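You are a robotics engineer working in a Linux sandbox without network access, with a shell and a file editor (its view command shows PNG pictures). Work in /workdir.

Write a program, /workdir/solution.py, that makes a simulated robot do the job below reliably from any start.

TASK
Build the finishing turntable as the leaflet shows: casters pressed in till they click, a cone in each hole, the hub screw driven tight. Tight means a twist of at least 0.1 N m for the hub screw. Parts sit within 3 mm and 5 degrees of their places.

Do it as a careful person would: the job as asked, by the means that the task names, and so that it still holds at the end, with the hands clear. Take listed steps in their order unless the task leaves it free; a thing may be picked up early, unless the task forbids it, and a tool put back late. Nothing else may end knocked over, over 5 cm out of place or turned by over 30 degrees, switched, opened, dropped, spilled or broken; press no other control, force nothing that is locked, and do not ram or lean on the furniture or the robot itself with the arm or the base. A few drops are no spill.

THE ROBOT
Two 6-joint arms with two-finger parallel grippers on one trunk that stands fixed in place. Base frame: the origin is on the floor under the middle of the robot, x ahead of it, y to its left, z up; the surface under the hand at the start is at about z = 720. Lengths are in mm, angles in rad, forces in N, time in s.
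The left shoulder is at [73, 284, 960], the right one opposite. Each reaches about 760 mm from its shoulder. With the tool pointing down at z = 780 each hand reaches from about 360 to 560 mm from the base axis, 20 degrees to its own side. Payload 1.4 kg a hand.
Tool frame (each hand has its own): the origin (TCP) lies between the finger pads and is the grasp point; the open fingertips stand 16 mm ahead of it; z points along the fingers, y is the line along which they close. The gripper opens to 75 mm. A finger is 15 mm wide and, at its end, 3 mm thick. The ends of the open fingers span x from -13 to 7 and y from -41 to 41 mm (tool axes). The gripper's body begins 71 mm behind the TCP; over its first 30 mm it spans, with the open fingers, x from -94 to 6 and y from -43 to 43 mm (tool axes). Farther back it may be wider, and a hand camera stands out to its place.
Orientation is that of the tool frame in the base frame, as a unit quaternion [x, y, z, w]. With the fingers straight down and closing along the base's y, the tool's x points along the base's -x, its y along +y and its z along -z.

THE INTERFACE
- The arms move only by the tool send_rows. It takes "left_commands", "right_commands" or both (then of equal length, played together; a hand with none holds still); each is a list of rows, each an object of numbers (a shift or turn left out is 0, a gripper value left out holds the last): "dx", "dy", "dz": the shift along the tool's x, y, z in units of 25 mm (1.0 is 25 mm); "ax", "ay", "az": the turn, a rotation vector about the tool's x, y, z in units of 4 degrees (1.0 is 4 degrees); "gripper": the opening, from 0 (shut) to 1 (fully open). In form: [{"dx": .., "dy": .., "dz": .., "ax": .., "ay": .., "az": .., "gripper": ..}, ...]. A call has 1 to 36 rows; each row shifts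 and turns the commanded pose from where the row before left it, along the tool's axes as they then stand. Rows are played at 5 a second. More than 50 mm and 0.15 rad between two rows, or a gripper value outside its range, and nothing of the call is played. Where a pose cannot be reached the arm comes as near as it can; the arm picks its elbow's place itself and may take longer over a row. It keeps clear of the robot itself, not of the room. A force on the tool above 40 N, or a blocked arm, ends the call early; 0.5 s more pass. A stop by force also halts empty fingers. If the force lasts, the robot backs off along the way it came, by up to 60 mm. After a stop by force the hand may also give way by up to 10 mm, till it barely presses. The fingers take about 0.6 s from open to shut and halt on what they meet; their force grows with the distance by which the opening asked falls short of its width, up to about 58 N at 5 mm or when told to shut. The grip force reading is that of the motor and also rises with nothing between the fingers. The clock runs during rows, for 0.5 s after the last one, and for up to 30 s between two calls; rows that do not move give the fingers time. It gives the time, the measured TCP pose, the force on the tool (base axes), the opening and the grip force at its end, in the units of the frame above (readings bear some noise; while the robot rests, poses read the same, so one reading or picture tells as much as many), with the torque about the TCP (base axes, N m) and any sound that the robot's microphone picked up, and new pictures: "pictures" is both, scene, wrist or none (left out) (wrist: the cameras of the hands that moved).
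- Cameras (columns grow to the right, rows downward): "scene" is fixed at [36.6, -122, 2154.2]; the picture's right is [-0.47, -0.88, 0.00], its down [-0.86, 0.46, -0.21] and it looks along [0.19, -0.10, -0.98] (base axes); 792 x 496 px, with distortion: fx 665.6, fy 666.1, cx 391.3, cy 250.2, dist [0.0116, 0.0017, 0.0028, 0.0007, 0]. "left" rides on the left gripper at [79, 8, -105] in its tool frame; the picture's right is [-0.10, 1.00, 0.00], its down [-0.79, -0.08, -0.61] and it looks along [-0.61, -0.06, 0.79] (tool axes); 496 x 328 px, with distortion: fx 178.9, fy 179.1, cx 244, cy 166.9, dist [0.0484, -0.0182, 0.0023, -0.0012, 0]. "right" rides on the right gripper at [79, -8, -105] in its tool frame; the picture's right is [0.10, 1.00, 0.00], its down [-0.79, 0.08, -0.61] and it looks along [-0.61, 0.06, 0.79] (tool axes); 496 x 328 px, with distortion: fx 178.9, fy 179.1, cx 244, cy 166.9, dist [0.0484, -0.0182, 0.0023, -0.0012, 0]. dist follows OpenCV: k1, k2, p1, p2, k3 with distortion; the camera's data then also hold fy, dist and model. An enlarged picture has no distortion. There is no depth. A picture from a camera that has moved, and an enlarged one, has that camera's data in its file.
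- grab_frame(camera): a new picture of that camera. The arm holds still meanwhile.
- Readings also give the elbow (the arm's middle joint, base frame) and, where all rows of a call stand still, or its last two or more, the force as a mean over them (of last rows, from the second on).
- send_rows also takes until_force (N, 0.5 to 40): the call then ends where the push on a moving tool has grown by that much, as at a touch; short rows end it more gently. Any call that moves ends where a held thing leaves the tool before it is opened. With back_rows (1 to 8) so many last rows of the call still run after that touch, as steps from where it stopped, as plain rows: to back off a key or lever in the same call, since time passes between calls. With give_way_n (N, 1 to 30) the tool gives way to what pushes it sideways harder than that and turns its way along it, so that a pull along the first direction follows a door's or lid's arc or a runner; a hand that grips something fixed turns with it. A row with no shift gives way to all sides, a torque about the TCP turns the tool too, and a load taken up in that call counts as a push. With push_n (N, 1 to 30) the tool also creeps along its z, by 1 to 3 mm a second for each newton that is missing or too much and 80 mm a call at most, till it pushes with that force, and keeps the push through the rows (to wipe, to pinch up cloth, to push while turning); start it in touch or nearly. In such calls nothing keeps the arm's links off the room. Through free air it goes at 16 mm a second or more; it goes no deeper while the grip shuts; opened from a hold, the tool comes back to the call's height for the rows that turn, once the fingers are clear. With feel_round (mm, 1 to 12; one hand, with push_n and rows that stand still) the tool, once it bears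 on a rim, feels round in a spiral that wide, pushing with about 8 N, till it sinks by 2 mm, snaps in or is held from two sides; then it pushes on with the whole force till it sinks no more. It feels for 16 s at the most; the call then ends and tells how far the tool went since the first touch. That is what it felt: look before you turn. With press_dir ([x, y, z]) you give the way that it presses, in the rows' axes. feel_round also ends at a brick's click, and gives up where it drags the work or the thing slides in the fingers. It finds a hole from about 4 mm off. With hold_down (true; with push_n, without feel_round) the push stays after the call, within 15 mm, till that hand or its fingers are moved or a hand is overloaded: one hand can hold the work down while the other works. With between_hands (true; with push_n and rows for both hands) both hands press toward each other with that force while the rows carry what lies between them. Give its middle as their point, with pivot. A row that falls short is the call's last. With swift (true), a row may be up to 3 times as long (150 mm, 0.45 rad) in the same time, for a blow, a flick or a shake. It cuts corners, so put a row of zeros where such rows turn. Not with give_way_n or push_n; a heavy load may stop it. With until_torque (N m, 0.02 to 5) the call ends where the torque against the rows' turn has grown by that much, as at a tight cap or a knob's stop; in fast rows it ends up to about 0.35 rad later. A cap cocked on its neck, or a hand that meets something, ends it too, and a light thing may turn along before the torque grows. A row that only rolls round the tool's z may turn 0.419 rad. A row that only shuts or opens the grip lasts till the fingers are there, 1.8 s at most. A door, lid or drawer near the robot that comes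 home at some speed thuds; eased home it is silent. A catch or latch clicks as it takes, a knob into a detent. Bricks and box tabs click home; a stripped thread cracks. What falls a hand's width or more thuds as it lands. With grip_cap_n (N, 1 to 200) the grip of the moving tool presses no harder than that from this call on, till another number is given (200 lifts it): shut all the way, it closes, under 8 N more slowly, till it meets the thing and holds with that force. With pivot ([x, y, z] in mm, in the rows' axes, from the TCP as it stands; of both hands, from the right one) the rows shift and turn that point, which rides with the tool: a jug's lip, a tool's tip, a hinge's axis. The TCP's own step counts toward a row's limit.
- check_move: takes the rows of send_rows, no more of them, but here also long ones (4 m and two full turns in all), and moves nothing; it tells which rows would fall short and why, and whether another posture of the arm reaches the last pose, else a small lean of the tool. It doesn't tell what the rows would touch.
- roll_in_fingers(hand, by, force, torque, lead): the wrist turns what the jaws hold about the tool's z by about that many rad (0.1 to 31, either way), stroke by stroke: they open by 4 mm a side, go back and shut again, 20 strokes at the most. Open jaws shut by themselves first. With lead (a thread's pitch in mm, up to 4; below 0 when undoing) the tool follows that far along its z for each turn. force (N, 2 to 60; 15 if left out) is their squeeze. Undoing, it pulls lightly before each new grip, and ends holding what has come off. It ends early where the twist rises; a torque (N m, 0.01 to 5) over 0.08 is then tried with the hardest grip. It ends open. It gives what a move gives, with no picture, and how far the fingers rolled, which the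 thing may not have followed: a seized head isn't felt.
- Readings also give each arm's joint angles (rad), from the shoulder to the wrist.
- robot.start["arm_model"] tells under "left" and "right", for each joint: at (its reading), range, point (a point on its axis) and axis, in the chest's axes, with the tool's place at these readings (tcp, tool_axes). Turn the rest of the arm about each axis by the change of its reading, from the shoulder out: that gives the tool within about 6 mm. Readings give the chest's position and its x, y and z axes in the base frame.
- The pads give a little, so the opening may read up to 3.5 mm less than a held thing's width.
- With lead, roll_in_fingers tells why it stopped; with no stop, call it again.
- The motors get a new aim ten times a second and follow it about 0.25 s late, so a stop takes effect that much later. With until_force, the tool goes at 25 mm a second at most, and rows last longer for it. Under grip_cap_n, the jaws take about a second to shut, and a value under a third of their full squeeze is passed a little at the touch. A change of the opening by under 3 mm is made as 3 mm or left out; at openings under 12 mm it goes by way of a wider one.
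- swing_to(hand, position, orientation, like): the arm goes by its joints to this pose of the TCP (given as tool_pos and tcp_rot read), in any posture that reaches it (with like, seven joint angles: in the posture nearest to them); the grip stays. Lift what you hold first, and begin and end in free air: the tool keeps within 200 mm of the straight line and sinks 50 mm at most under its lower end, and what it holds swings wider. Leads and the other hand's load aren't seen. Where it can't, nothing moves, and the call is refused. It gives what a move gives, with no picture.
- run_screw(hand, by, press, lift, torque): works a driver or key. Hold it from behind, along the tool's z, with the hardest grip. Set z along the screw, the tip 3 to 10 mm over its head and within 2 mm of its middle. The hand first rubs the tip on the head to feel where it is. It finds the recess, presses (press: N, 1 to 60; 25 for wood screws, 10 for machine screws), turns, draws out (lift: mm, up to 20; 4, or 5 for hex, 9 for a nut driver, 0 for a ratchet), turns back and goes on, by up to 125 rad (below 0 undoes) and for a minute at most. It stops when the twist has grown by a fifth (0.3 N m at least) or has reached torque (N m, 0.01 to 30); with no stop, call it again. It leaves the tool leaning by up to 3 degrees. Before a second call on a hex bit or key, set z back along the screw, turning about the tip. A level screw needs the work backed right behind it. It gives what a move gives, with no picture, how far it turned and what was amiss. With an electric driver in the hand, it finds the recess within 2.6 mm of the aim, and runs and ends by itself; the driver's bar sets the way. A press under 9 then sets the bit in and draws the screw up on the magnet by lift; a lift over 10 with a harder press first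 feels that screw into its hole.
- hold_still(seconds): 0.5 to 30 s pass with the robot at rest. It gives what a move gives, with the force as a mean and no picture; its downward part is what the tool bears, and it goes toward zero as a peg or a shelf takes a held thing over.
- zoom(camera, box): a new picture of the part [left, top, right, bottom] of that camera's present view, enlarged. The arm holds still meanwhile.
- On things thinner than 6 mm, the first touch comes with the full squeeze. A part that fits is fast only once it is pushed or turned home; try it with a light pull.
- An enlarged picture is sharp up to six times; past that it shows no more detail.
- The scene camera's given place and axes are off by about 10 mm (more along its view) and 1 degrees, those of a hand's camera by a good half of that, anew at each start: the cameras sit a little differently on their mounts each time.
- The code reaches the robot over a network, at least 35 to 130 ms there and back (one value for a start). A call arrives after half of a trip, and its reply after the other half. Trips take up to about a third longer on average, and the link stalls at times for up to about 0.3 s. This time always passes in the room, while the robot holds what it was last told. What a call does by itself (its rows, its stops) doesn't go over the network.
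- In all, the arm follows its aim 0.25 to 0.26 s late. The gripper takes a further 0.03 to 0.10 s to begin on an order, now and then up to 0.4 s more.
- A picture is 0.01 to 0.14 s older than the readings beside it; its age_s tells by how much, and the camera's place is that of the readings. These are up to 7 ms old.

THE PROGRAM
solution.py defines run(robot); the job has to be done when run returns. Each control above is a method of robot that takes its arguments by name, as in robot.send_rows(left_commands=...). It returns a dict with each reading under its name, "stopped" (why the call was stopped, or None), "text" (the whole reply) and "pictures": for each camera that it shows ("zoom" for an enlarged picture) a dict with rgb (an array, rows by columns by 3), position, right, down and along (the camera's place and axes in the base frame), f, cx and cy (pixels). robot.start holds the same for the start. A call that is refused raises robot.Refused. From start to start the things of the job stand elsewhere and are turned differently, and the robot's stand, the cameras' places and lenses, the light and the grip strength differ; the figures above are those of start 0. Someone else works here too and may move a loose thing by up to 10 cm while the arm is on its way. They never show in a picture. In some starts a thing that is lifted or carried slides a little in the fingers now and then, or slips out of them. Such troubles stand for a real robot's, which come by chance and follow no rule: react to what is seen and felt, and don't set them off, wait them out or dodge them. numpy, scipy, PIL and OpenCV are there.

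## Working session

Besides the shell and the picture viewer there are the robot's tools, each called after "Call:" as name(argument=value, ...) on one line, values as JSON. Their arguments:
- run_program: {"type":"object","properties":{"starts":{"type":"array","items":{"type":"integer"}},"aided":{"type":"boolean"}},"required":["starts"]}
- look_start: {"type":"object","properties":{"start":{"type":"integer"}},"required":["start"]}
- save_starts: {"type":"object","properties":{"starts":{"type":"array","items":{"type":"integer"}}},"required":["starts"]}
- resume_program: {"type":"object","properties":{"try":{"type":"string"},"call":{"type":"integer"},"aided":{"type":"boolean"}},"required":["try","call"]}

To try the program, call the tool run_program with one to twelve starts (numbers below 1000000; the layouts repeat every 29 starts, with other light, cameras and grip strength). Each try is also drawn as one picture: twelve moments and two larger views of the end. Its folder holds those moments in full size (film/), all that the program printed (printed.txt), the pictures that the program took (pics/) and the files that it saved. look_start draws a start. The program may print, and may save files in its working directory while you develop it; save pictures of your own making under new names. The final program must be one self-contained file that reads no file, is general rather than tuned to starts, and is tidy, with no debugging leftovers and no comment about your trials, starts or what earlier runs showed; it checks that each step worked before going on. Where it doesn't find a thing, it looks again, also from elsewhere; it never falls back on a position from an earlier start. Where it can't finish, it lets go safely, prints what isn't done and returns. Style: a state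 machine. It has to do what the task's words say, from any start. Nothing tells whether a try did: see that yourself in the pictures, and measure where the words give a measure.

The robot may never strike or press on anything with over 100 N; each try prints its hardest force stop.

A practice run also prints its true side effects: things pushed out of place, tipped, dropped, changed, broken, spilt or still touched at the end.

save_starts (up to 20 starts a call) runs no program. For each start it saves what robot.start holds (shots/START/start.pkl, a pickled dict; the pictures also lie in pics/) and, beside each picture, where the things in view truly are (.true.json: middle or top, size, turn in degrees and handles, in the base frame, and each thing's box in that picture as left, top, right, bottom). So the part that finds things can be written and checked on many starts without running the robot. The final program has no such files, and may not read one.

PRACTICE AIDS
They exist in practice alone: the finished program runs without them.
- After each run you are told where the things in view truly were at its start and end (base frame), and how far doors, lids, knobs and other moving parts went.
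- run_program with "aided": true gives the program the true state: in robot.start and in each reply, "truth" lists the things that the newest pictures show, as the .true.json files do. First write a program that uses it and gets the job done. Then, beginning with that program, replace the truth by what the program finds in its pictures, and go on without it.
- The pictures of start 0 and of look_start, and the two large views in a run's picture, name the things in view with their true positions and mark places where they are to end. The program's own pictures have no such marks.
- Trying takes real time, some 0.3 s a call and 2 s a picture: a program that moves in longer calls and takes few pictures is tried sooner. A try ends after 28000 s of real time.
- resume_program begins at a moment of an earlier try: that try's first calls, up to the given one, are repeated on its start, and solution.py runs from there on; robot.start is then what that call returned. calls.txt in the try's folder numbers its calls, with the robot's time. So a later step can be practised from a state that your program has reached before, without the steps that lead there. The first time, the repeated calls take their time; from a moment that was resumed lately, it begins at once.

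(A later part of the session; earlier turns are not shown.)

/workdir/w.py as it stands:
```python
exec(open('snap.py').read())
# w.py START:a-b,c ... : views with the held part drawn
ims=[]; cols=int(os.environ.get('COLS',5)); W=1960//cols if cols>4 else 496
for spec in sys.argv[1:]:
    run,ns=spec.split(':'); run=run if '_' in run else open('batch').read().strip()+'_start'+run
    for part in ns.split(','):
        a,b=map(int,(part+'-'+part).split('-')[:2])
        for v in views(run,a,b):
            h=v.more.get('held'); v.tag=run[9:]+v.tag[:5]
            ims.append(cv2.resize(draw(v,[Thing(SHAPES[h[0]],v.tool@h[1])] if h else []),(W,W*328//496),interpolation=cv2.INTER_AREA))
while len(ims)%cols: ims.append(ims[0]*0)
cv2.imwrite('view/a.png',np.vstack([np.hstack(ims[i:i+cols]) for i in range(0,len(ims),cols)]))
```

Call:
run_program(starts=[29,31,35,36,38,39,40,42,48,50,51,54], aided=true)

```text
start 29: the program ran to its end; ended at 2349 s after 1440 calls; force stops 0; side effects: tt tool power is still touched; picture: runs/035_start29/film.png
truly, at the start (base frame, mm): turntable base middle [307.0, -278.0, 753.0], turned -97.0 degrees; bronze sleeve middle [296.0, -105.0, 743.0], turned -159.0 degrees; turntable platter middle [468.0, 76.0, 734.0], turned 76.0 degrees; hub washer middle [234.0, -39.0, 724.0], turned 177.0 degrees; painting cone middle [497.0, -128.0, 743.0], turned -64.0 degrees; painting cone middle [590.0, -493.0, 730.0], turned 121.0 degrees; painting cone middle [595.0, -528.0, 743.0], turned 140.0 degrees; painting cone middle [568.0, -197.0, 743.0], turned 105.0 degrees; painting cone middle [507.0, -596.0, 743.0], turned 40.0 degrees; painting cone middle [340.0, -625.0, 743.0], turned 41.0 degrees; ball caster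 middle [307.0, -571.0, 732.0], turned -16.0 degrees; ball caster middle [412.0, -153.0, 732.0], turned 96.0 degrees; ball caster middle [458.0, -255.0, 732.0], turned 107.0 degrees; ball caster middle [445.0, -327.0, 732.0], turned 103.0 degrees; ball caster middle [499.0, -281.0, 732.0], turned 5.0 degrees; ball caster middle [227.0, -523.0, 732.0], turned -143.0 degrees
truly, at the end (base frame, mm): turntable base middle [307.0, -281.0, 753.0], turned -97.0 degrees; bronze sleeve middle [306.0, -280.0, 764.0], turned 172.0 degrees; turntable platter middle [306.0, -280.0, 769.0], turned 82.0 degrees; hub washer middle [307.0, -280.0, 788.0], turned -97.0 degrees; painting cone middle [316.0, -211.0, 782.0], turned -68.0 degrees; painting cone middle [241.0, -306.0, 782.0], turned -150.0 degrees; painting cone middle [251.0, -237.0, 782.0], turned 10.0 degrees; painting cone middle [361.0, -323.0, 782.0], turned 81.0 degrees; painting cone middle [296.0, -349.0, 782.0], turned -53.0 degrees; painting cone middle [371.0, -254.0, 782.0], turned 53.0 degrees; ball caster middle [365.0, -255.0, 743.0], turned 38.0 degrees; ball caster middle [358.0, -319.0, 743.0], turned 66.0 degrees; ball caster middle [299.0, -344.0, 743.0], turned 78.0 degrees; ball caster middle [314.0, -217.0, 743.0], turned 131.0 degrees; ball caster middle [255.0, -242.0, 743.0], turned 60.0 degrees; hub screw middle [307.0, -281.0, 786.0], turned 171.0 degrees

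start 31: the program ran to its end; ended at 813 s after 494 calls; force stops 0; side effects: none; picture: runs/035_start31/film.png
truly, at the start (base frame, mm): turntable base middle [455.0, 69.0, 753.0], turned -91.0 degrees; bronze sleeve middle [337.0, 405.0, 729.0], turned -70.0 degrees; turntable platter middle [505.0, 361.0, 734.0], turned 43.0 degrees; hub washer middle [282.0, 163.0, 724.0], turned 170.0 degrees; painting cone middle [603.0, 4.0, 743.0], turned -29.0 degrees; painting cone middle [299.0, -59.0, 743.0], turned 72.0 degrees; painting cone middle [238.0, -130.0, 743.0], turned 19.0 degrees; painting cone middle [493.0, -52.0, 743.0], turned 25.0 degrees; painting cone middle [595.0, 166.0, 743.0], turned 93.0 degrees; painting cone middle [520.0, -292.0, 743.0], turned 166.0 degrees; ball caster middle [350.0, -354.0, 732.0], turned -135.0 degrees; ball caster middle [392.0, -78.0, 732.0], turned 44.0 degrees; ball caster middle [608.0, -196.0, 732.0], turned -18.0 degrees; ball caster middle [668.0, -162.0, 732.0], turned -30.0 degrees; ball caster middle [293.0, 85.0, 732.0], turned -100.0 degrees; ball caster middle [228.0, -42.0, 732.0], turned 110.0 degrees
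truly, at the end (base frame, mm): turntable base middle [455.0, 69.0, 753.0], turned -91.0 degrees; bronze sleeve middle [337.0, 405.0, 729.0], turned -70.0 degrees; turntable platter middle [505.0, 361.0, 734.0], turned 43.0 degrees; hub washer middle [282.0, 163.0, 724.0], turned 170.0 degrees; painting cone middle [603.0, 4.0, 743.0], turned -29.0 degrees; painting cone middle [299.0, -59.0, 743.0], turned 72.0 degrees; painting cone middle [238.0, -130.0, 743.0], turned 19.0 degrees; painting cone middle [493.0, -52.0, 743.0], turned 25.0 degrees; painting cone middle [595.0, 166.0, 743.0], turned 93.0 degrees; painting cone middle [520.0, -292.0, 743.0], turned 166.0 degrees; ball caster middle [511.0, 100.0, 743.0], turned -76.0 degrees; ball caster middle [510.0, 36.0, 743.0], turned 34.0 degrees; ball caster middle [456.0, 133.0, 743.0], turned -27.0 degrees; ball caster middle [686.0, -100.0, 732.0], turned -31.0 degrees; ball caster middle [400.0, 37.0, 743.0], turned -103.0 degrees; ball caster middle [455.0, 5.0, 743.0], turned -11.0 degrees

start 35: the program ran to its end; ended at 2033 s after 1083 calls; force stops 0; side effects: none; picture: runs/035_start35/film.png
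truly, at the start (base frame, mm): turntable base middle [446.0, -155.0, 753.0], turned 102.0 degrees; bronze sleeve middle [312.0, 243.0, 743.0], turned 141.0 degrees; turntable platter middle [525.0, 75.0, 734.0], turned -105.0 degrees; hub washer middle [338.0, 158.0, 724.0], turned -127.0 degrees; painting cone middle [610.0, -101.0, 743.0], turned -88.0 degrees; painting cone middle [268.0, -525.0, 743.0], turned -99.0 degrees; painting cone middle [398.0, -307.0, 743.0], turned 108.0 degrees; painting cone middle [476.0, -543.0, 743.0], turned -171.0 degrees; painting cone middle [407.0, -515.0, 730.0], turned -128.0 degrees; painting cone middle [343.0, -303.0, 753.0], turned -141.0 degrees; ball caster middle [314.0, -478.0, 732.0], turned -52.0 degrees; ball caster middle [298.0, -104.0, 732.0], turned -67.0 degrees; ball caster middle [533.0, -522.0, 732.0], turned -38.0 degrees; ball caster middle [374.0, 9.0, 732.0], turned 159.0 degrees; ball caster middle [242.0, -338.0, 732.0], turned -64.0 degrees; ball caster middle [241.0, -229.0, 732.0], turned -129.0 degrees
truly, at the end (base frame, mm): turntable base middle [444.0, -156.0, 753.0], turned 101.0 degrees; bronze sleeve middle [444.0, -156.0, 764.0], turned 88.0 degrees; turntable platter middle [443.0, -156.0, 769.0], turned -131.0 degrees; hub washer middle [444.0, -156.0, 788.0], turned -138.0 degrees; painting cone middle [466.0, -222.0, 782.0], turned -92.0 degrees; painting cone middle [421.0, -90.0, 782.0], turned -115.0 degrees; painting cone middle [374.0, -142.0, 782.0], turned 117.0 degrees; painting cone middle [512.0, -169.0, 782.0], turned -169.0 degrees; painting cone middle [397.0, -208.0, 782.0], turned 141.0 degrees; painting cone middle [489.0, -103.0, 782.0], turned 178.0 degrees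; ball caster middle [432.0, -93.0, 743.0], turned 8.0 degrees; ball caster middle [456.0, -219.0, 743.0], turned -91.0 degrees; ball caster middle [492.0, -114.0, 743.0], turned 13.0 degrees; ball caster middle [383.0, -135.0, 743.0], turned 132.0 degrees; ball caster middle [504.0, -177.0, 743.0], turned 46.0 degrees; ball caster middle [395.0, -198.0, 743.0], turned -143.0 degrees

start 36: the program ran to its end; ended at 2135 s after 1467 calls; force stops 0; side effects: tt tool power is still touched; picture: runs/035_start36/film.png
truly, at the start (base frame, mm): turntable base middle [489.0, -138.0, 753.0], turned 180.0 degrees; bronze sleeve middle [414.0, 199.0, 743.0], turned -32.0 degrees; turntable platter middle [596.0, 126.0, 734.0], turned 104.0 degrees; hub washer middle [330.0, 12.0, 724.0], turned 180.0 degrees; painting cone middle [341.0, -409.0, 743.0], turned 58.0 degrees; painting cone middle [510.0, -509.0, 743.0], turned -150.0 degrees; painting cone middle [454.0, -505.0, 743.0], turned -163.0 degrees; painting cone middle [689.0, -450.0, 743.0], turned -142.0 degrees; painting cone middle [365.0, -528.0, 743.0], turned 154.0 degrees; painting cone middle [637.0, -77.0, 743.0], turned 31.0 degrees; ball caster middle [455.0, -263.0, 732.0], turned 165.0 degrees; ball caster middle [509.0, -257.0, 732.0], turned 69.0 degrees; ball caster middle [634.0, -202.0, 732.0], turned 128.0 degrees; ball caster middle [448.0, 49.0, 732.0], turned 99.0 degrees; ball caster middle [496.0, -409.0, 732.0], turned 126.0 degrees; ball caster middle [373.0, -138.0, 732.0], turned -84.0 degrees
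truly, at the end (base frame, mm): turntable base middle [486.0, -138.0, 753.0], turned 180.0 degrees; bronze sleeve middle [486.0, -138.0, 764.0], turned -71.0 degrees; turntable platter middle [486.0, -138.0, 769.0], turned 141.0 degrees; hub washer middle [486.0, -139.0, 788.0], turned 163.0 degrees; painting cone middle [551.0, -113.0, 782.0], turned 99.0 degrees; painting cone middle [476.0, -208.0, 782.0], turned -129.0 degrees; painting cone middle [421.0, -164.0, 782.0], turned -98.0 degrees; painting cone middle [541.0, -182.0, 782.0], turned -114.0 degrees; painting cone middle [497.0, -70.0, 782.0], turned -136.0 degrees; painting cone middle [432.0, -94.0, 782.0], turned 53.0 degrees; ball caster middle [519.0, -83.0, 743.0], turned 141.0 degrees; ball caster middle [518.0, -194.0, 743.0], turned 54.0 degrees; ball caster middle [454.0, -193.0, 743.0], turned 69.0 degrees; ball caster middle [550.0, -138.0, 743.0], turned 172.0 degrees; ball caster middle [455.0, -82.0, 743.0], turned -48.0 degrees; hub screw middle [486.0, -138.0, 793.0], turned 104.0 degrees

start 38: the program ran to its end; ended at 1795 s after 1102 calls; force stops 0; side effects: none; picture: runs/035_start38/film.png
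truly, at the start (base frame, mm): turntable base middle [541.0, -92.0, 753.0], turned -101.0 degrees; bronze sleeve middle [412.0, 231.0, 743.0], turned 57.0 degrees; turntable platter middle [556.0, 165.0, 734.0], turned -86.0 degrees; hub washer middle [373.0, -76.0, 724.0], turned 78.0 degrees; painting cone middle [533.0, -212.0, 730.0], turned 151.0 degrees; painting cone middle [331.0, -332.0, 743.0], turned -64.0 degrees; painting cone middle [333.0, -223.0, 743.0], turned 178.0 degrees; painting cone middle [604.0, -497.0, 730.0], turned -15.0 degrees; painting cone middle [597.0, -250.0, 743.0], turned 121.0 degrees; painting cone middle [399.0, -208.0, 743.0], turned 42.0 degrees; ball caster middle [341.0, -278.0, 731.0], turned 105.0 degrees; ball caster middle [494.0, -331.0, 732.0], turned -40.0 degrees; ball caster middle [437.0, -490.0, 732.0], turned -170.0 degrees; ball caster middle [367.0, -128.0, 732.0], turned -153.0 degrees; ball caster middle [482.0, -261.0, 732.0], turned -141.0 degrees; ball caster middle [482.0, -418.0, 732.0], turned -167.0 degrees
truly, at the end (base frame, mm): turntable base middle [540.0, -91.0, 753.0], turned -102.0 degrees; bronze sleeve middle [540.0, -91.0, 764.0], turned 59.0 degrees; turntable platter middle [540.0, -90.0, 769.0], turned -110.0 degrees; hub washer middle [540.0, -91.0, 788.0], turned 50.0 degrees; painting cone middle [516.0, -156.0, 782.0], turned -120.0 degrees; painting cone middle [585.0, -144.0, 782.0], turned -58.0 degrees; painting cone middle [563.0, -24.0, 782.0], turned 133.0 degrees; painting cone middle [471.0, -103.0, 782.0], turned 51.0 degrees; painting cone middle [495.0, -37.0, 782.0], turned -148.0 degrees; painting cone middle [609.0, -78.0, 782.0], turned 46.0 degrees; hub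 screw middle [387.0, 37.0, 740.0], turned -90.0 degrees; tusk wedge middle [516.0, 350.0, 728.0], turned 88.0 degrees; tusk wedge middle [578.0, 350.0, 728.0], turned 93.0 degrees; teal chest drawer middle [565.0, 424.0, 739.0], turned -93.0 degrees; tusk wedge middle [454.0, 350.0, 728.0], turned -86.0 degrees; yellow chest drawer middle [410.0, 424.0, 739.0], turned -90.0 degrees

start 39: the program ran to its end; ended at 1575 s after 908 calls; force stops 0; side effects: none; picture: runs/035_start39/film.png
truly, at the start (base frame, mm): turntable base middle [497.0, -70.0, 753.0], turned -90.0 degrees; bronze sleeve middle [373.0, 255.0, 729.0], turned -20.0 degrees; turntable platter middle [528.0, 221.0, 734.0], turned 18.0 degrees; hub washer middle [356.0, 92.0, 742.0], turned 148.0 degrees; painting cone middle [613.0, 55.0, 743.0], turned 112.0 degrees; painting cone middle [512.0, -454.0, 743.0], turned 48.0 degrees; painting cone middle [626.0, -43.0, 743.0], turned -93.0 degrees; painting cone middle [434.0, -345.0, 743.0], turned 52.0 degrees; painting cone middle [428.0, -465.0, 743.0], turned -59.0 degrees; painting cone middle [374.0, -67.0, 743.0], turned 70.0 degrees; ball caster middle [288.0, -163.0, 732.0], turned -85.0 degrees; ball caster middle [664.0, -96.0, 732.0], turned 98.0 degrees; ball caster middle [326.0, -96.0, 732.0], turned -24.0 degrees; ball caster middle [353.0, -15.0, 732.0], turned 76.0 degrees; ball caster middle [352.0, -177.0, 732.0], turned -26.0 degrees; ball caster middle [492.0, -191.0, 732.0], turned -133.0 degrees
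truly, at the end (base frame, mm): turntable base middle [488.0, -65.0, 753.0], turned -89.0 degrees; bronze sleeve middle [487.0, -65.0, 764.0], turned -120.0 degrees; turntable platter middle [487.0, -65.0, 769.0], turned -5.0 degrees; hub washer middle [488.0, -65.0, 788.0], turned 128.0 degrees; painting cone middle [517.0, -128.0, 782.0], turned 89.0 degrees; painting cone middle [458.0, -2.0, 782.0], turned 106.0 degrees; painting cone middle [557.0, -71.0, 782.0], turned -127.0 degrees; painting cone middle [418.0, -59.0, 782.0], turned 94.0 degrees; painting cone middle [528.0, -7.0, 782.0], turned 6.0 degrees; painting cone middle [448.0, -123.0, 782.0], turned 105.0 degrees; ball caster middle [543.0, -33.0, 743.0], turned -108.0 degrees; ball caster middle [433.0, -98.0, 743.0], turned -47.0 degrees; ball caster middle [488.0, -129.0, 743.0], turned 43.0 degrees; ball caster middle [487.0, -1.0, 743.0], turned -52.0 degrees; ball caster middle [543.0, -97.0, 743.0], turned -145.0 degrees; hub screw middle [488.0, -65.0, 786.0], turned -135.0 degrees

start 40: the program ran to its end; ended at 2385 s after 1464 calls; force stops 1, the hardest at 40 N; side effects: none; picture: runs/035_start40/film.png
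truly, at the start (base frame, mm): turntable base middle [518.0, 102.0, 753.0], turned -179.0 degrees; bronze sleeve middle [250.0, 181.0, 743.0], turned -91.0 degrees; turntable platter middle [438.0, 353.0, 734.0], turned -50.0 degrees; hub washer middle [254.0, 380.0, 735.0], turned -127.0 degrees; painting cone middle [307.0, 84.0, 743.0], turned -165.0 degrees; painting cone middle [390.0, 113.0, 743.0], turned 27.0 degrees; painting cone middle [381.0, -5.0, 743.0], turned -177.0 degrees; painting cone middle [406.0, -326.0, 743.0], turned 118.0 degrees; painting cone middle [492.0, -261.0, 743.0], turned -24.0 degrees; painting cone middle [396.0, -144.0, 743.0], turned -22.0 degrees; ball caster middle [438.0, -33.0, 732.0], turned -40.0 degrees; ball caster middle [343.0, -289.0, 732.0], turned -66.0 degrees; ball caster middle [363.0, 181.0, 732.0], turned -22.0 degrees; ball caster middle [241.0, 37.0, 732.0], turned -123.0 degrees; ball caster middle [571.0, -247.0, 732.0], turned -123.0 degrees; ball caster middle [247.0, -297.0, 732.0], turned 132.0 degrees
truly, at the end (base frame, mm): turntable base middle [513.0, 97.0, 753.0], turned -178.0 degrees; bronze sleeve middle [513.0, 97.0, 764.0], turned -145.0 degrees; turntable platter middle [513.0, 97.0, 769.0], turned -74.0 degrees; hub washer middle [513.0, 97.0, 788.0], turned 143.0 degrees; painting cone middle [561.0, 147.0, 782.0], turned -149.0 degrees; painting cone middle [581.0, 80.0, 782.0], turned 27.0 degrees; painting cone middle [493.0, 164.0, 782.0], turned -161.0 degrees; painting cone middle [445.0, 113.0, 782.0], turned 151.0 degrees; painting cone middle [465.0, 46.0, 782.0], turned -47.0 degrees; painting cone middle [533.0, 29.0, 782.0], turned 2.0 degrees; ball caster middle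 [544.0, 153.0, 743.0], turned -14.0 degrees; ball caster middle [547.0, 42.0, 743.0], turned -102.0 degrees; ball caster middle [483.0, 41.0, 743.0], turned -76.0 degrees; ball caster middle [577.0, 99.0, 743.0], turned 35.0 degrees; ball caster middle [480.0, 151.0, 743.0], turned -72.0 degrees; ball caster middle [449.0, 95.0, 743.0], turned 17.0 degrees

start 42: the program ran to its end; ended at 1740 s after 958 calls; force stops 1, the hardest at 40 N; side effects: none; picture: runs/035_start42/film.png
truly, at the start (base frame, mm): turntable base middle [461.0, 88.0, 753.0], turned -97.0 degrees; bronze sleeve middle [430.0, 239.0, 743.0], turned 73.0 degrees; turntable platter middle [478.0, 383.0, 734.0], turned 99.0 degrees; hub washer middle [328.0, 138.0, 724.0], turned -77.0 degrees; painting cone middle [243.0, -191.0, 743.0], turned -33.0 degrees; painting cone middle [319.0, 41.0, 743.0], turned -171.0 degrees; painting cone middle [283.0, -279.0, 743.0], turned -130.0 degrees; painting cone middle [490.0, -24.0, 730.0], turned 177.0 degrees; painting cone middle [441.0, -292.0, 743.0], turned 22.0 degrees; painting cone middle [354.0, -37.0, 743.0], turned 93.0 degrees; ball caster middle [515.0, -313.0, 732.0], turned 101.0 degrees; ball caster middle [291.0, -35.0, 732.0], turned -116.0 degrees; ball caster middle [250.0, -91.0, 732.0], turned 62.0 degrees; ball caster middle [588.0, 47.0, 732.0], turned 16.0 degrees; ball caster middle [373.0, -269.0, 732.0], turned 48.0 degrees; ball caster middle [248.0, 79.0, 732.0], turned -54.0 degrees
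truly, at the end (base frame, mm): turntable base middle [458.0, 87.0, 753.0], turned -97.0 degrees; bronze sleeve middle [458.0, 87.0, 764.0], turned 52.0 degrees; turntable platter middle [458.0, 87.0, 769.0], turned 75.0 degrees; hub washer middle [458.0, 87.0, 788.0], turned -99.0 degrees; painting cone middle [391.0, 69.0, 782.0], turned 108.0 degrees; painting cone middle [508.0, 38.0, 782.0], turned -163.0 degrees; painting cone middle [526.0, 105.0, 782.0], turned -61.0 degrees; painting cone middle [476.0, 155.0, 782.0], turned 121.0 degrees; painting cone middle [409.0, 136.0, 782.0], turned 75.0 degrees; painting cone middle [440.0, 20.0, 782.0], turned 177.0 degrees; ball caster middle [467.0, 150.0, 743.0], turned 157.0 degrees; ball caster middle [450.0, 23.0, 743.0], turned -4.0 degrees; ball caster middle [509.0, 48.0, 743.0], turned -155.0 degrees; ball caster middle [407.0, 126.0, 743.0], turned 27.0 degrees; ball caster middle [517.0, 112.0, 743.0], turned 82.0 degrees; ball caster middle [399.0, 62.0, 743.0], turned -21.0 degrees

start 48: the program ran to its end; ended at 2063 s after 1447 calls; force stops 0; side effects: none; picture: runs/035_start48/film.png
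truly, at the start (base frame, mm): turntable base middle [569.0, -163.0, 753.0], turned -90.0 degrees; bronze sleeve middle [359.0, -97.0, 743.0], turned -150.0 degrees; turntable platter middle [521.0, 116.0, 734.0], turned -26.0 degrees; hub washer middle [358.0, 159.0, 724.0], turned -118.0 degrees; painting cone middle [426.0, -567.0, 743.0], turned -142.0 degrees; painting cone middle [335.0, -261.0, 743.0], turned -37.0 degrees; painting cone middle [692.0, -460.0, 743.0], turned 20.0 degrees; painting cone middle [315.0, -546.0, 743.0], turned 59.0 degrees; painting cone middle [425.0, -475.0, 743.0], turned -94.0 degrees; painting cone middle [431.0, -378.0, 730.0], turned 156.0 degrees; ball caster middle [408.0, -299.0, 732.0], turned 55.0 degrees; ball caster middle [441.0, -160.0, 732.0], turned 71.0 degrees; ball caster middle [372.0, -151.0, 732.0], turned -67.0 degrees; ball caster middle [445.0, -246.0, 732.0], turned 85.0 degrees; ball caster middle [626.0, -561.0, 732.0], turned -114.0 degrees; ball caster middle [382.0, -201.0, 732.0], turned -140.0 degrees
truly, at the end (base frame, mm): turntable base middle [568.0, -164.0, 753.0], turned -90.0 degrees; bronze sleeve middle [567.0, -164.0, 764.0], turned -168.0 degrees; turntable platter middle [567.0, -164.0, 769.0], turned -54.0 degrees; hub washer middle [358.0, 159.0, 724.0], turned -118.0 degrees; painting cone middle [498.0, -171.0, 782.0], turned 21.0 degrees; painting cone middle [608.0, -221.0, 782.0], turned -34.0 degrees; painting cone middle [596.0, -100.0, 782.0], turned 0.0 degrees; painting cone middle [637.0, -157.0, 782.0], turned 121.0 degrees; painting cone middle [526.0, -107.0, 782.0], turned -155.0 degrees; painting cone middle [431.0, -378.0, 730.0], turned 156.0 degrees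; ball caster middle [512.0, -131.0, 743.0], turned 130.0 degrees; ball caster middle [567.0, -228.0, 743.0], turned -77.0 degrees; ball caster middle [623.0, -132.0, 743.0], turned 97.0 degrees; ball caster middle [512.0, -195.0, 743.0], turned -76.0 degrees; ball caster middle [568.0, -100.0, 743.0], turned -126.0 degrees; hub screw middle [570.0, -287.0, 724.0], turned -74.0 degrees

start 50: the program ran to its end; ended at 2053 s after 1244 calls; force stops 0; side effects: none; picture: runs/035_start50/film.png
truly, at the start (base frame, mm): turntable base middle [485.0, -77.0, 753.0], turned -87.0 degrees; bronze sleeve middle [390.0, 234.0, 729.0], turned 98.0 degrees; turntable platter middle [535.0, 165.0, 734.0], turned -43.0 degrees; hub washer middle [327.0, 276.0, 724.0], turned 168.0 degrees; painting cone middle [657.0, -346.0, 743.0], turned -129.0 degrees; painting cone middle [351.0, -71.0, 743.0], turned 163.0 degrees; painting cone middle [644.0, -79.0, 743.0], turned 50.0 degrees; painting cone middle [513.0, -467.0, 743.0], turned -72.0 degrees; painting cone middle [391.0, -436.0, 730.0], turned 114.0 degrees; painting cone middle [584.0, -409.0, 743.0], turned -22.0 degrees; ball caster middle [337.0, 23.0, 732.0], turned 146.0 degrees; ball caster middle [426.0, -459.0, 732.0], turned 46.0 degrees; ball caster middle [490.0, -197.0, 732.0], turned 54.0 degrees; ball caster middle [611.0, -28.0, 732.0], turned 97.0 degrees; ball caster middle [282.0, -326.0, 732.0], turned 167.0 degrees; ball caster middle [299.0, -147.0, 732.0], turned -127.0 degrees
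truly, at the end (base frame, mm): turntable base middle [481.0, -78.0, 753.0], turned -89.0 degrees; bronze sleeve middle [481.0, -78.0, 764.0], turned 1.0 degrees; turntable platter middle [481.0, -78.0, 769.0], turned -70.0 degrees; hub washer middle [480.0, -78.0, 788.0], turned 140.0 degrees; painting cone middle [505.0, -143.0, 782.0], turned -127.0 degrees; painting cone middle [456.0, -13.0, 782.0], turned -139.0 degrees; painting cone middle [411.0, -66.0, 782.0], turned -6.0 degrees; painting cone middle [549.0, -90.0, 782.0], turned -39.0 degrees; painting cone middle [436.0, -132.0, 782.0], turned -56.0 degrees; painting cone middle [525.0, -24.0, 782.0], turned 70.0 degrees; ball caster middle [424.0, -47.0, 743.0], turned 141.0 degrees; ball caster middle [426.0, -111.0, 743.0], turned 96.0 degrees; ball caster middle [482.0, -142.0, 743.0], turned 68.0 degrees; ball caster middle [537.0, -108.0, 743.0], turned 78.0 degrees; ball caster middle [535.0, -44.0, 743.0], turned -110.0 degrees; ball caster middle [479.0, -14.0, 743.0], turned -26.0 degrees

start 51: the program ran to its end; ended at 1795 s after 966 calls; force stops 0; side effects: none; picture: runs/035_start51/film.png
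truly, at the start (base frame, mm): turntable base middle [476.0, 87.0, 753.0], turned -90.0 degrees; bronze sleeve middle [408.0, 219.0, 743.0], turned -39.0 degrees; turntable platter middle [452.0, 391.0, 734.0], turned 6.0 degrees; hub washer middle [266.0, 225.0, 742.0], turned 8.0 degrees; painting cone middle [327.0, 100.0, 743.0], turned -114.0 degrees; painting cone middle [280.0, -300.0, 743.0], turned 55.0 degrees; painting cone middle [392.0, -326.0, 743.0], turned -106.0 degrees; painting cone middle [545.0, -42.0, 743.0], turned 38.0 degrees; painting cone middle [605.0, -290.0, 743.0], turned 168.0 degrees; painting cone middle [275.0, 28.0, 743.0], turned -168.0 degrees; ball caster middle [257.0, -32.0, 732.0], turned 113.0 degrees; ball caster middle [411.0, -47.0, 732.0], turned -164.0 degrees; ball caster middle [675.0, -178.0, 732.0], turned -71.0 degrees; ball caster middle [612.0, 7.0, 732.0], turned 101.0 degrees; ball caster middle [278.0, 79.0, 732.0], turned 82.0 degrees; ball caster middle [375.0, -175.0, 732.0], turned 179.0 degrees
truly, at the end (base frame, mm): turntable base middle [523.0, 127.0, 753.0], turned -86.0 degrees; bronze sleeve middle [523.0, 126.0, 764.0], turned -42.0 degrees; turntable platter middle [524.0, 126.0, 769.0], turned -18.0 degrees; hub washer middle [523.0, 126.0, 788.0], turned -72.0 degrees; painting cone middle [576.0, 172.0, 782.0], turned -87.0 degrees; painting cone middle [509.0, 194.0, 782.0], turned 112.0 degrees; painting cone middle [457.0, 148.0, 782.0], turned -45.0 degrees; painting cone middle [590.0, 104.0, 782.0], turned 45.0 degrees; painting cone middle [471.0, 79.0, 782.0], turned -158.0 degrees; painting cone middle [538.0, 57.0, 782.0], turned -130.0 degrees; ball caster middle [519.0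, 191.0, 743.0], turned 132.0 degrees; ball caster middle [577.0, 162.0, 743.0], turned -138.0 degrees; ball caster middle [466.0, 155.0, 743.0], turned 129.0 degrees; ball caster middle [527.0, 63.0, 743.0], turned 108.0 degrees; ball caster middle [581.0, 98.0, 743.0], turned -169.0 degrees; hub screw middle [523.0, 127.0, 786.0], turned -22.0 degrees

start 54: the program ran to its end; ended at 1739 s after 1043 calls; force stops 0; side effects: none; picture: runs/035_start54/film.png
truly, at the start (base frame, mm): turntable base middle [425.0, -241.0, 753.0], turned 179.0 degrees; bronze sleeve middle [289.0, -134.0, 743.0], turned -158.0 degrees; turntable platter middle [500.0, 38.0, 734.0], turned -128.0 degrees; hub washer middle [230.0, 24.0, 724.0], turned 45.0 degrees; painting cone middle [418.0, -615.0, 743.0], turned 113.0 degrees; painting cone middle [347.0, -600.0, 743.0], turned -30.0 degrees; painting cone middle [248.0, -245.0, 743.0], turned 15.0 degrees; painting cone middle [384.0, -456.0, 743.0], turned -88.0 degrees; painting cone middle [503.0, -343.0, 739.0], turned 166.0 degrees; ball caster middle [464.0, -619.0, 732.0], turned 9.0 degrees; ball caster middle [232.0, -421.0, 732.0], turned 162.0 degrees; ball caster middle [564.0, -636.0, 732.0], turned -68.0 degrees; ball caster middle [417.0, -565.0, 732.0], turned -84.0 degrees; ball caster middle [599.0, -309.0, 732.0], turned -101.0 degrees; ball caster middle [298.0, -323.0, 732.0], turned -63.0 degrees; hub screw middle [291.0, -269.0, 724.0], turned 177.0 degrees
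truly, at the end (base frame, mm): turntable base middle [423.0, -242.0, 753.0], turned 178.0 degrees; bronze sleeve middle [423.0, -242.0, 764.0], turned 164.0 degrees; turntable platter middle [423.0, -242.0, 769.0], turned -166.0 degrees; hub washer middle [424.0, -242.0, 788.0], turned 0.0 degrees; painting cone middle [375.0, -191.0, 782.0], turned 109.0 degrees; painting cone middle [472.0, -292.0, 782.0], turned 1.0 degrees; painting cone middle [491.0, -225.0, 782.0], turned -9.0 degrees; painting cone middle [404.0, -309.0, 782.0], turned -54.0 degrees; painting cone middle [444.0, -174.0, 782.0], turned -40.0 degrees; painting cone middle [355.0, -258.0, 782.0], turned -66.0 degrees; ball caster middle [389.0, -296.0, 743.0], turned -52.0 degrees; ball caster middle [487.0, -244.0, 743.0], turned 167.0 degrees; ball caster middle [359.0, -240.0, 743.0], turned 5.0 degrees; ball caster middle [453.0, -299.0, 743.0], turned -41.0 degrees; ball caster middle [393.0, -186.0, 743.0], turned -82.0 degrees; ball caster middle [457.0, -188.0, 743.0], turned -46.0 degrees
```

```bash
cd /workdir; for d in runs/035_start*; do echo $d; awk '/^#/{n=$1} /^[A-Z_]+: |^the |^no hand|^STOPPED|^The|^Not|Error/{print n,$0}' $d/out.txt | cut -c1-100 | uniq -f1 -c | sed 's/^ *//'; done
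```

```text
runs/035_start29
2 #142 TAKE: the caster isn't under the hand
1 #401 CARRY: the right arm was stopped: stopped in row 9 (right hand): the held thing left the tool; 
1 #403 the sleeve has slipped out of the right hand
1 #774 SET_DOWN: the left arm was stopped: stopped in row 8 (left hand): the held thing left the tool;
1 #775 the cone has slipped out of the left hand
1 #782 the cone doesn't sit in its place
1 #871 INSERT: the washer didn't go into its seat
1 #1229 RETURN_DRIVER: the bit didn't go into the block
1 #1439 STOPPED age 64
runs/035_start31
1 #83 INSERT: the caster didn't go into its seat
1 #323 TAKE: the caster isn't under the hand
1 #411 PLAN: no hand can move the caster at [ 680. -101.  734.]
1 #419 PLAN: no hand can move the caster at [ 680. -100.  734.]
1 #427 PLAN: no hand can move the caster at [683. -97. 731.]
1 #435 PLAN: no hand can move the caster at [680. -99. 732.]
1 #442 PLAN: no hand can move the caster at [683. -97. 731.]
1 #450 PLAN: no hand can move the caster at [682. -99. 733.]
1 #463 PLAN: no hand can move the caster at [ 681. -102.  733.]
1 #470 PLAN: no hand can move the caster at [682. -97. 732.]
1 #478 PLAN: no hand can move the caster at [681. -99. 733.]
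1 #485 PLAN: no hand can move the caster at [ 680. -101.  733.]
1 #493 PLAN: no hand can move the caster at [ 683. -100.  732.]
1 #493 STOPPED age 27
runs/035_start35
1 #423 TAKE: the cone isn't under the hand
1 #786 TAKE: the fingers don't get round the screw
1 #807 TAKE: the right arm was stopped: row 13 (row 13: the arm would meet the robot's body; short by 
1 #1081 The turntable is built.
runs/035_start36
1 #214 INSERT: the caster didn't go into its seat
1 #361 TAKE: the caster isn't under the hand
1 #724 INSERT: the platter didn't go into its seat
1 #791 RECOVER: the left arm was stopped: stopped in row 6 (left hand): the arm was blocked; the comma
1 #804 INSERT: the platter didn't go into its seat
1 #861 RECOVER: the left arm was stopped: stopped in row 6 (left hand): the arm was blocked; the comma
1 #874 INSERT: the left arm was stopped: stopped in row 6 (left hand): the arm was blocked; the comman
1 #927 TAKE: the right arm was stopped: stopped in row 7 (right hand): the arm was blocked; the comman
3 #938 RECOVER: the right arm was stopped: stopped in row 6 (right hand): the arm was blocked; the com
1 #967 INSERT: the platter didn't go into its seat
1 #1448 SEAT_BIT: the left arm was stopped: row 32 (row 32: the arm would meet the other arm; short by
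1 #1466 STOPPED age 56
runs/035_start38
1 #546 INSERT: the cone didn't go into its seat
2 #909 PLAN: no hand can move the screw at [ 752. -112.  725.]
3 #973 PLAN: no hand can move the screw at [388.  37. 749.]
1 #1000 PLAN: no hand can move the screw at [388.  37. 750.]
1 #1009 PLAN: no hand can move the screw at [388.  37. 749.]
1 #1018 PLAN: no hand can move the screw at [387.  37. 749.]
2 #1036 PLAN: no hand can move the screw at [768. 165. 725.]
2 #1091 PLAN: no hand can move the screw at [532. 424. 725.]
1 #1101 STOPPED age 45
runs/035_start39
1 #141 TAKE: the caster isn't under the hand
1 #905 The turntable is built.
runs/035_start40
2 #122 INSERT: the caster didn't go into its seat
1 #518 CLICK: the left arm was stopped: stopped in row 4 (left hand): the force on the tool passed its
1 #897 TAKE: the fingers shut to 0.0 mm on the screw
1 #913 TAKE: the left arm was stopped: row 33 (row 33: the arm would meet the robot's body; short by 7
1 #925 TAKE: the screw isn't under the hand
1 #948 TAKE: the fingers shut to 0.0 mm on the screw
1 #1112 SEAT_BIT: the right arm was stopped: stopped in row 7 (right hand): the arm was blocked; the c
1 #1196 RETURN_DRIVER: the bit didn't go into the block
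1 #1462 The turntable is built.
runs/035_start42
1 #711 TAKE: the left arm was stopped: stopped in row 1 (left hand): the force on the tool passed its 
1 #733 TAKE: the fingers don't get round the screw
1 #752 TAKE: the screw isn't under the hand
1 #956 The turntable is built.
runs/035_start48
2 #306 INSERT: the caster didn't go into its seat
4 #705 INSERT: the cone didn't go into its seat
5 #1288 TAKE: the cone isn't under the hand
2 #1442 EXAMINE: no camera gets a sight of [573. 526. 743.]
1 #1446 STOPPED age 53
runs/035_start50
2 #141 the caster doesn't sit in its place
1 #504 TAKE: the left arm was stopped: stopped in row 6 (left hand): the held thing left the tool; the
1 #512 the sleeve has slipped out of the left hand
1 #915 INSERT: the cone didn't go into its seat
1 #1241 The turntable is built.
runs/035_start51
1 #703 SEAT_BIT: the right arm was stopped: stopped in row 3 (right hand): the arm was blocked; the co
2 #721 SEAT_BIT: the right arm was stopped: stopped in row 7 (right hand): the arm was blocked; the co
1 #964 The turntable is built.
runs/035_start54
2 #239 TAKE: the fingers don't get round the caster
1 #580 INSERT: the cone didn't go into its seat
1 #1041 The turntable is built.
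```

```bash
cd /workdir; COLS=4 python w.py 31:405-411,324-330; cat t55.py; cat src/j_pilot.py
```

```text
exec(open('snap.py').read())
job=job_at(sys.argv[1],int(sys.argv[2]),'PLAN'); t0=time.time(); print(job.plan(),'%.1fs'%(time.time()-t0)); m=job.move; T=m.taking; arm=m.arm; q=arm.joints(T[None]); g=arm.gaps(q,m.opening,[job.part])[0]
print(f0(job.part.middle),'t%.0f'%tilt_of(job.part.pose),arm.hand,'cost %.0f slant %.0f y %.2f gap %.1f #%d'%(m.cost,180-tilt_of(T),T[2,1],g.min(),g.argmin()),f1(q*10),m.opening,f1(arm.pinched(m.grasp)),'tw %.0f'%np.degrees(np.arcsin(m.grasp[1,2])),m.seat,f0(place(m.setting)))
# ---------------------------------------------------------------- finding ways for an arm

class Pilot(Arm):
    """An arm that keeps clear of what the scene holds, and passes above any small part, known or not."""

    LOWEST_WAY, LINK_RADII = 835, np.repeat([45, 38], [6, 2])

    def __init__(self, robot, hand, calibration, scene):
        super().__init__(robot, hand, calibration)
        self.scene, self.shunned, self.baffled = scene, [], 0
        self.parked = joints_for(self.side, hand_pose([300, 370 * self.side, 1060], 0, 20))

    def links(self, q):
        """Points along the forearm, and in the motor that stands out from the wrist."""
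        points, axes, tool = joint_frames(self.side, q)
        forearm = points[..., 3:4, :] + (points[..., 2:3, :] - points[..., 3:4, :]) * np.linspace(0, 1, 6)[:, None]
        wrist = points[..., 4, :] + place(self.tool(q)) - place(tool)
        return np.concatenate([forearm, wrist[..., None, :] + self.side * axes[..., 4:5, :] * [[45], [76]]], -2)

    def note_place(self, q):
        """Enter this arm in the scene at these joint angles, for the other one to keep clear of."""
        hand = np.array([[-12, 0, -15, 50], [-44, 0, -80, 85], [-44, 0, -170, 50], [80, 0, -115, 35]], float)
        spheres = [np.c_[carry(self.tool(q), hand[:, :3]), hand[:, 3]], np.c_[self.links(q), self.LINK_RADII + 5]]
        if self.held:
            spheres.append(np.c_[carry(self.tool(q) @ self.held.pose, self.held.shape.spheres[:, :3]), self.held.shape.spheres[:, 3]])
        self.scene.arms[self.hand] = Thing(Balls(np.concatenate(spheres)), np.eye(4))

    def gaps(self, q, opening, skip=(), held=None):
        """How far each piece of the hand, a held thing and the links is from anything else, at joint angles (n x 6)."""
        spheres, skip = FINGERS.spheres(opening), [*skip, self.scene.arms.get(self.hand)]
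        spheres[:, 3] += 0.04 * (FINGERS.TIP - spheres[:, 2])
        if held:
            spheres = np.r_[spheres, np.c_[carry(held.pose, held.shape.spheres[:, :3]), held.shape.spheres[:, 3]]]
        hand = self.scene.distance(carry(self.tool(q), spheres[:, :3]), skip) - spheres[:, 3]
        return np.c_[hand, self.scene.distance(self.links(q), skip) - self.LINK_RADII]

    def clearance(self, q, opening, held=None):
        return self.gaps(q, opening, held=held).min(-1)

    def reaches(self, T, room=0.06):
        """Joint angles for poses, and which of them are truly within reach."""
        q = self.joints(T)
        return q, (joint_room(q) > room) & (length(place(self.tool(q)) - place(T)) < 1.0)

    def between(self, a, b):
        step = step_between(forward(self.side, a), forward(self.side, b))
        span = max(length(step[3:]) / 42, length(step[:3]) / 0.125, abs(b - a).max() / 0.125)
        return a + eased(span)[:, None] * (b - a)

    def awkwardness(self, q):
        """The cost of joint angles near their ends, with a nearly straight elbow or a twisted wrist, or like some
        at which things went wrong."""
        return (12 * np.maximum(0.3 - joint_room(q), 0) + 50 * np.maximum(0.95 - q[:, 2], 0) ** 2 + 0.3 * q[:, 5] ** 2
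                + 2 * (q[:, 4] - np.pi / 2) ** 2 + self.dislike(q))

    def dislike(self, q):
        """The cost of joint angles near shunned ones, and of closing the fingers along the same line at the same spot."""
        cost, T = 0.0, self.tool(q) if self.shunned else None
        for other in self.shunned:
            S = self.tool(other)
            alike = (length(place(T) - place(S)) < 25) & (abs(T[:, :3, 1] @ S[:3, 1]) > 0.9)
            cost += 8 * np.exp(-(length(q - other) / 0.35) ** 2) + 6 * alike
        return cost

    def escapes(self, q, height, pace=40.0):
        """Paths from joint angles to a pose that much higher: straight up, drawn in or out, or a little way up
        and then by the joints."""
        T = self.tool(q)
        inward = unit((shoulder(self.side) - place(T)) * [1, 1, 0])
        for drift in (0 * inward, 0.3 * inward, [0.3, 0, 0], 0.7 * inward, [0.7, 0, -0.2], inward - [0, 0, 0.3]):
            path, fine = self.reaches(straight(T, shift(*height * (drift + np.array([0, 0, 1]))) @ T, pace), 0.0)
            if fine.all():
                yield path
        path, fine = self.reaches(straight(T, raised(T, min(height, 30)), 20), 0.0)
        first = np.r_[[q], path[np.cumprod(fine) > 0]]
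        ends = [first[-1] - 0.9 * np.eye(6)[self.LIFT]] + [np.r_[q[0] + aside, self.parked[1:5], q[5]] for aside in (0, 0.4, -0.4)]
        for end in ends:
            way = np.linspace(first[-1], end, 25)
            gained = place(self.tool(way))[:, 2] - T[2, 3]
            yield np.r_[first, self.between(first[-1], way[np.minimum(gained, height).argmax()])]

    def route(self, goal, opening):
        """The lowest way to the goal's joint angles that keeps clear, and by how much it does."""
        ends = np.array([self.q, goal])
        tight, spots = self.clearance(ends, opening, self.held), place(self.tool(ends))

        def spare(path):
            dense = np.concatenate([path, (path[1:] + path[:-1]) / 2])
            gone = length(place(self.tool(dense))[:, None] - spots)
            needed = np.minimum((np.minimum(tight, 30) - 3 + 0.2 * np.maximum(gone - 25, 0)).min(1), 25)
            return (self.clearance(dense, opening, self.held) - needed).min()

        def first_clear(paths):
            best = None
            for path in paths:
                trial = path, spare(path)
                best = trial if best is None or trial[1] > best[1] else best
                if best[1] >= 0:
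                    break
            return best

        def by_level(level):
            up, down = (first_clear(self.escapes(q, level - z))[0] if level > z + 10 else np.array([q])
                        for q, z in zip(ends, spots[:, 2]))
            return np.concatenate([up[len(up) < 2:], self.between(up[-1], down[-1]), down[-2::-1], [goal]])

        nearby = length((spots[1] - spots[0])[:2]) < 25 and abs(goal - self.q).max() < 0.5
        return first_clear(by_level(level) for level in [0] * int(nearby) + [*range(self.LOWEST_WAY, 1200, 45)])

    def travel(self, goal, opening=None, daring=1):
        """Go round all obstacles to the goal's joint angles."""
        path, spare = self.route(goal, max(self.opening, opening or 0))
        if spare < -15 * daring:
            self.shunned.append(goal)
            self.baffled += 1
            raise NoWay(f"the {self.hand} arm has no clear way")
        self.baffled = 0
        self.follow(path, opening)
        if path[:, 2].min() < 1.0:
            self.reorder(self.order)

    def park(self):
        if abs(self.q - self.parked).max() > 0.1:
            self.travel(self.parked, daring=1 + self.baffled / 2)

    def viewpoints(self, target, distance, slant=25.0, unlike=(), apart=40.0, margin=25.0, skip=()):
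        """Joint angles, the best first, to see a point from about that far and at that slant from the
        vertical, if possible from another direction than the views that it should be unlike."""
        bearing = np.degrees(np.arctan2(*(target - shoulder(self.side))[1::-1]))
        yaw, pitch, stretch = grid(bearing + np.arange(-100, 101, 20), np.arange(-25, 66, 10), [1, 1.3, 1.7, 2.3]).T
        T = hand_pose(np.zeros(3), yaw, pitch)
        camera = place(inverse(self.calibration.tool_in_camera(self.hand)))
        sight = T[:, :3, :3] @ [-0.26, 0, 0.966]
        T = placed(T, target - sight * distance * stretch[:, None] - T[:, :3, :3] @ camera)
        q, fine = self.reaches(T)
        cost = (abs(np.degrees(np.arccos(np.minimum(-sight[:, 2], 1))) - slant) / 15 + 2.5 * np.log(stretch)
                + 0.4 * abs(q - self.q).max(1) + 2 * np.maximum(0.9 - q[:, 2], 0))
        for view in unlike:
            cost += np.maximum(apart - np.degrees(np.arccos(np.clip(sight @ unit(target - view.eye), -1, 1))), 0) / 7
        refused = []
        for k in (k for k in np.argsort(cost) if fine[k]):
            line = target - sight[k] * np.arange(35, distance * stretch[k] - 20, 12)[:, None]
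            if all(length(q[k] - other) > 0.4 for other in refused) \
                    and self.scene.distance(line, [*skip, self.scene.arms.get(self.hand)]).min() > 8 \
                    and self.clearance(q[k:k + 1], self.opening, held=self.held)[0] > margin:
                yield q[k]
                refused.append(q[k])

    def look(self, target, radius):
        """An enlarged picture in which what the hand holds is masked."""
        view = super().look(target, radius)
        return view.without(self.held.shape.hulls(view.tool @ self.held.pose)) if self.held else view
```

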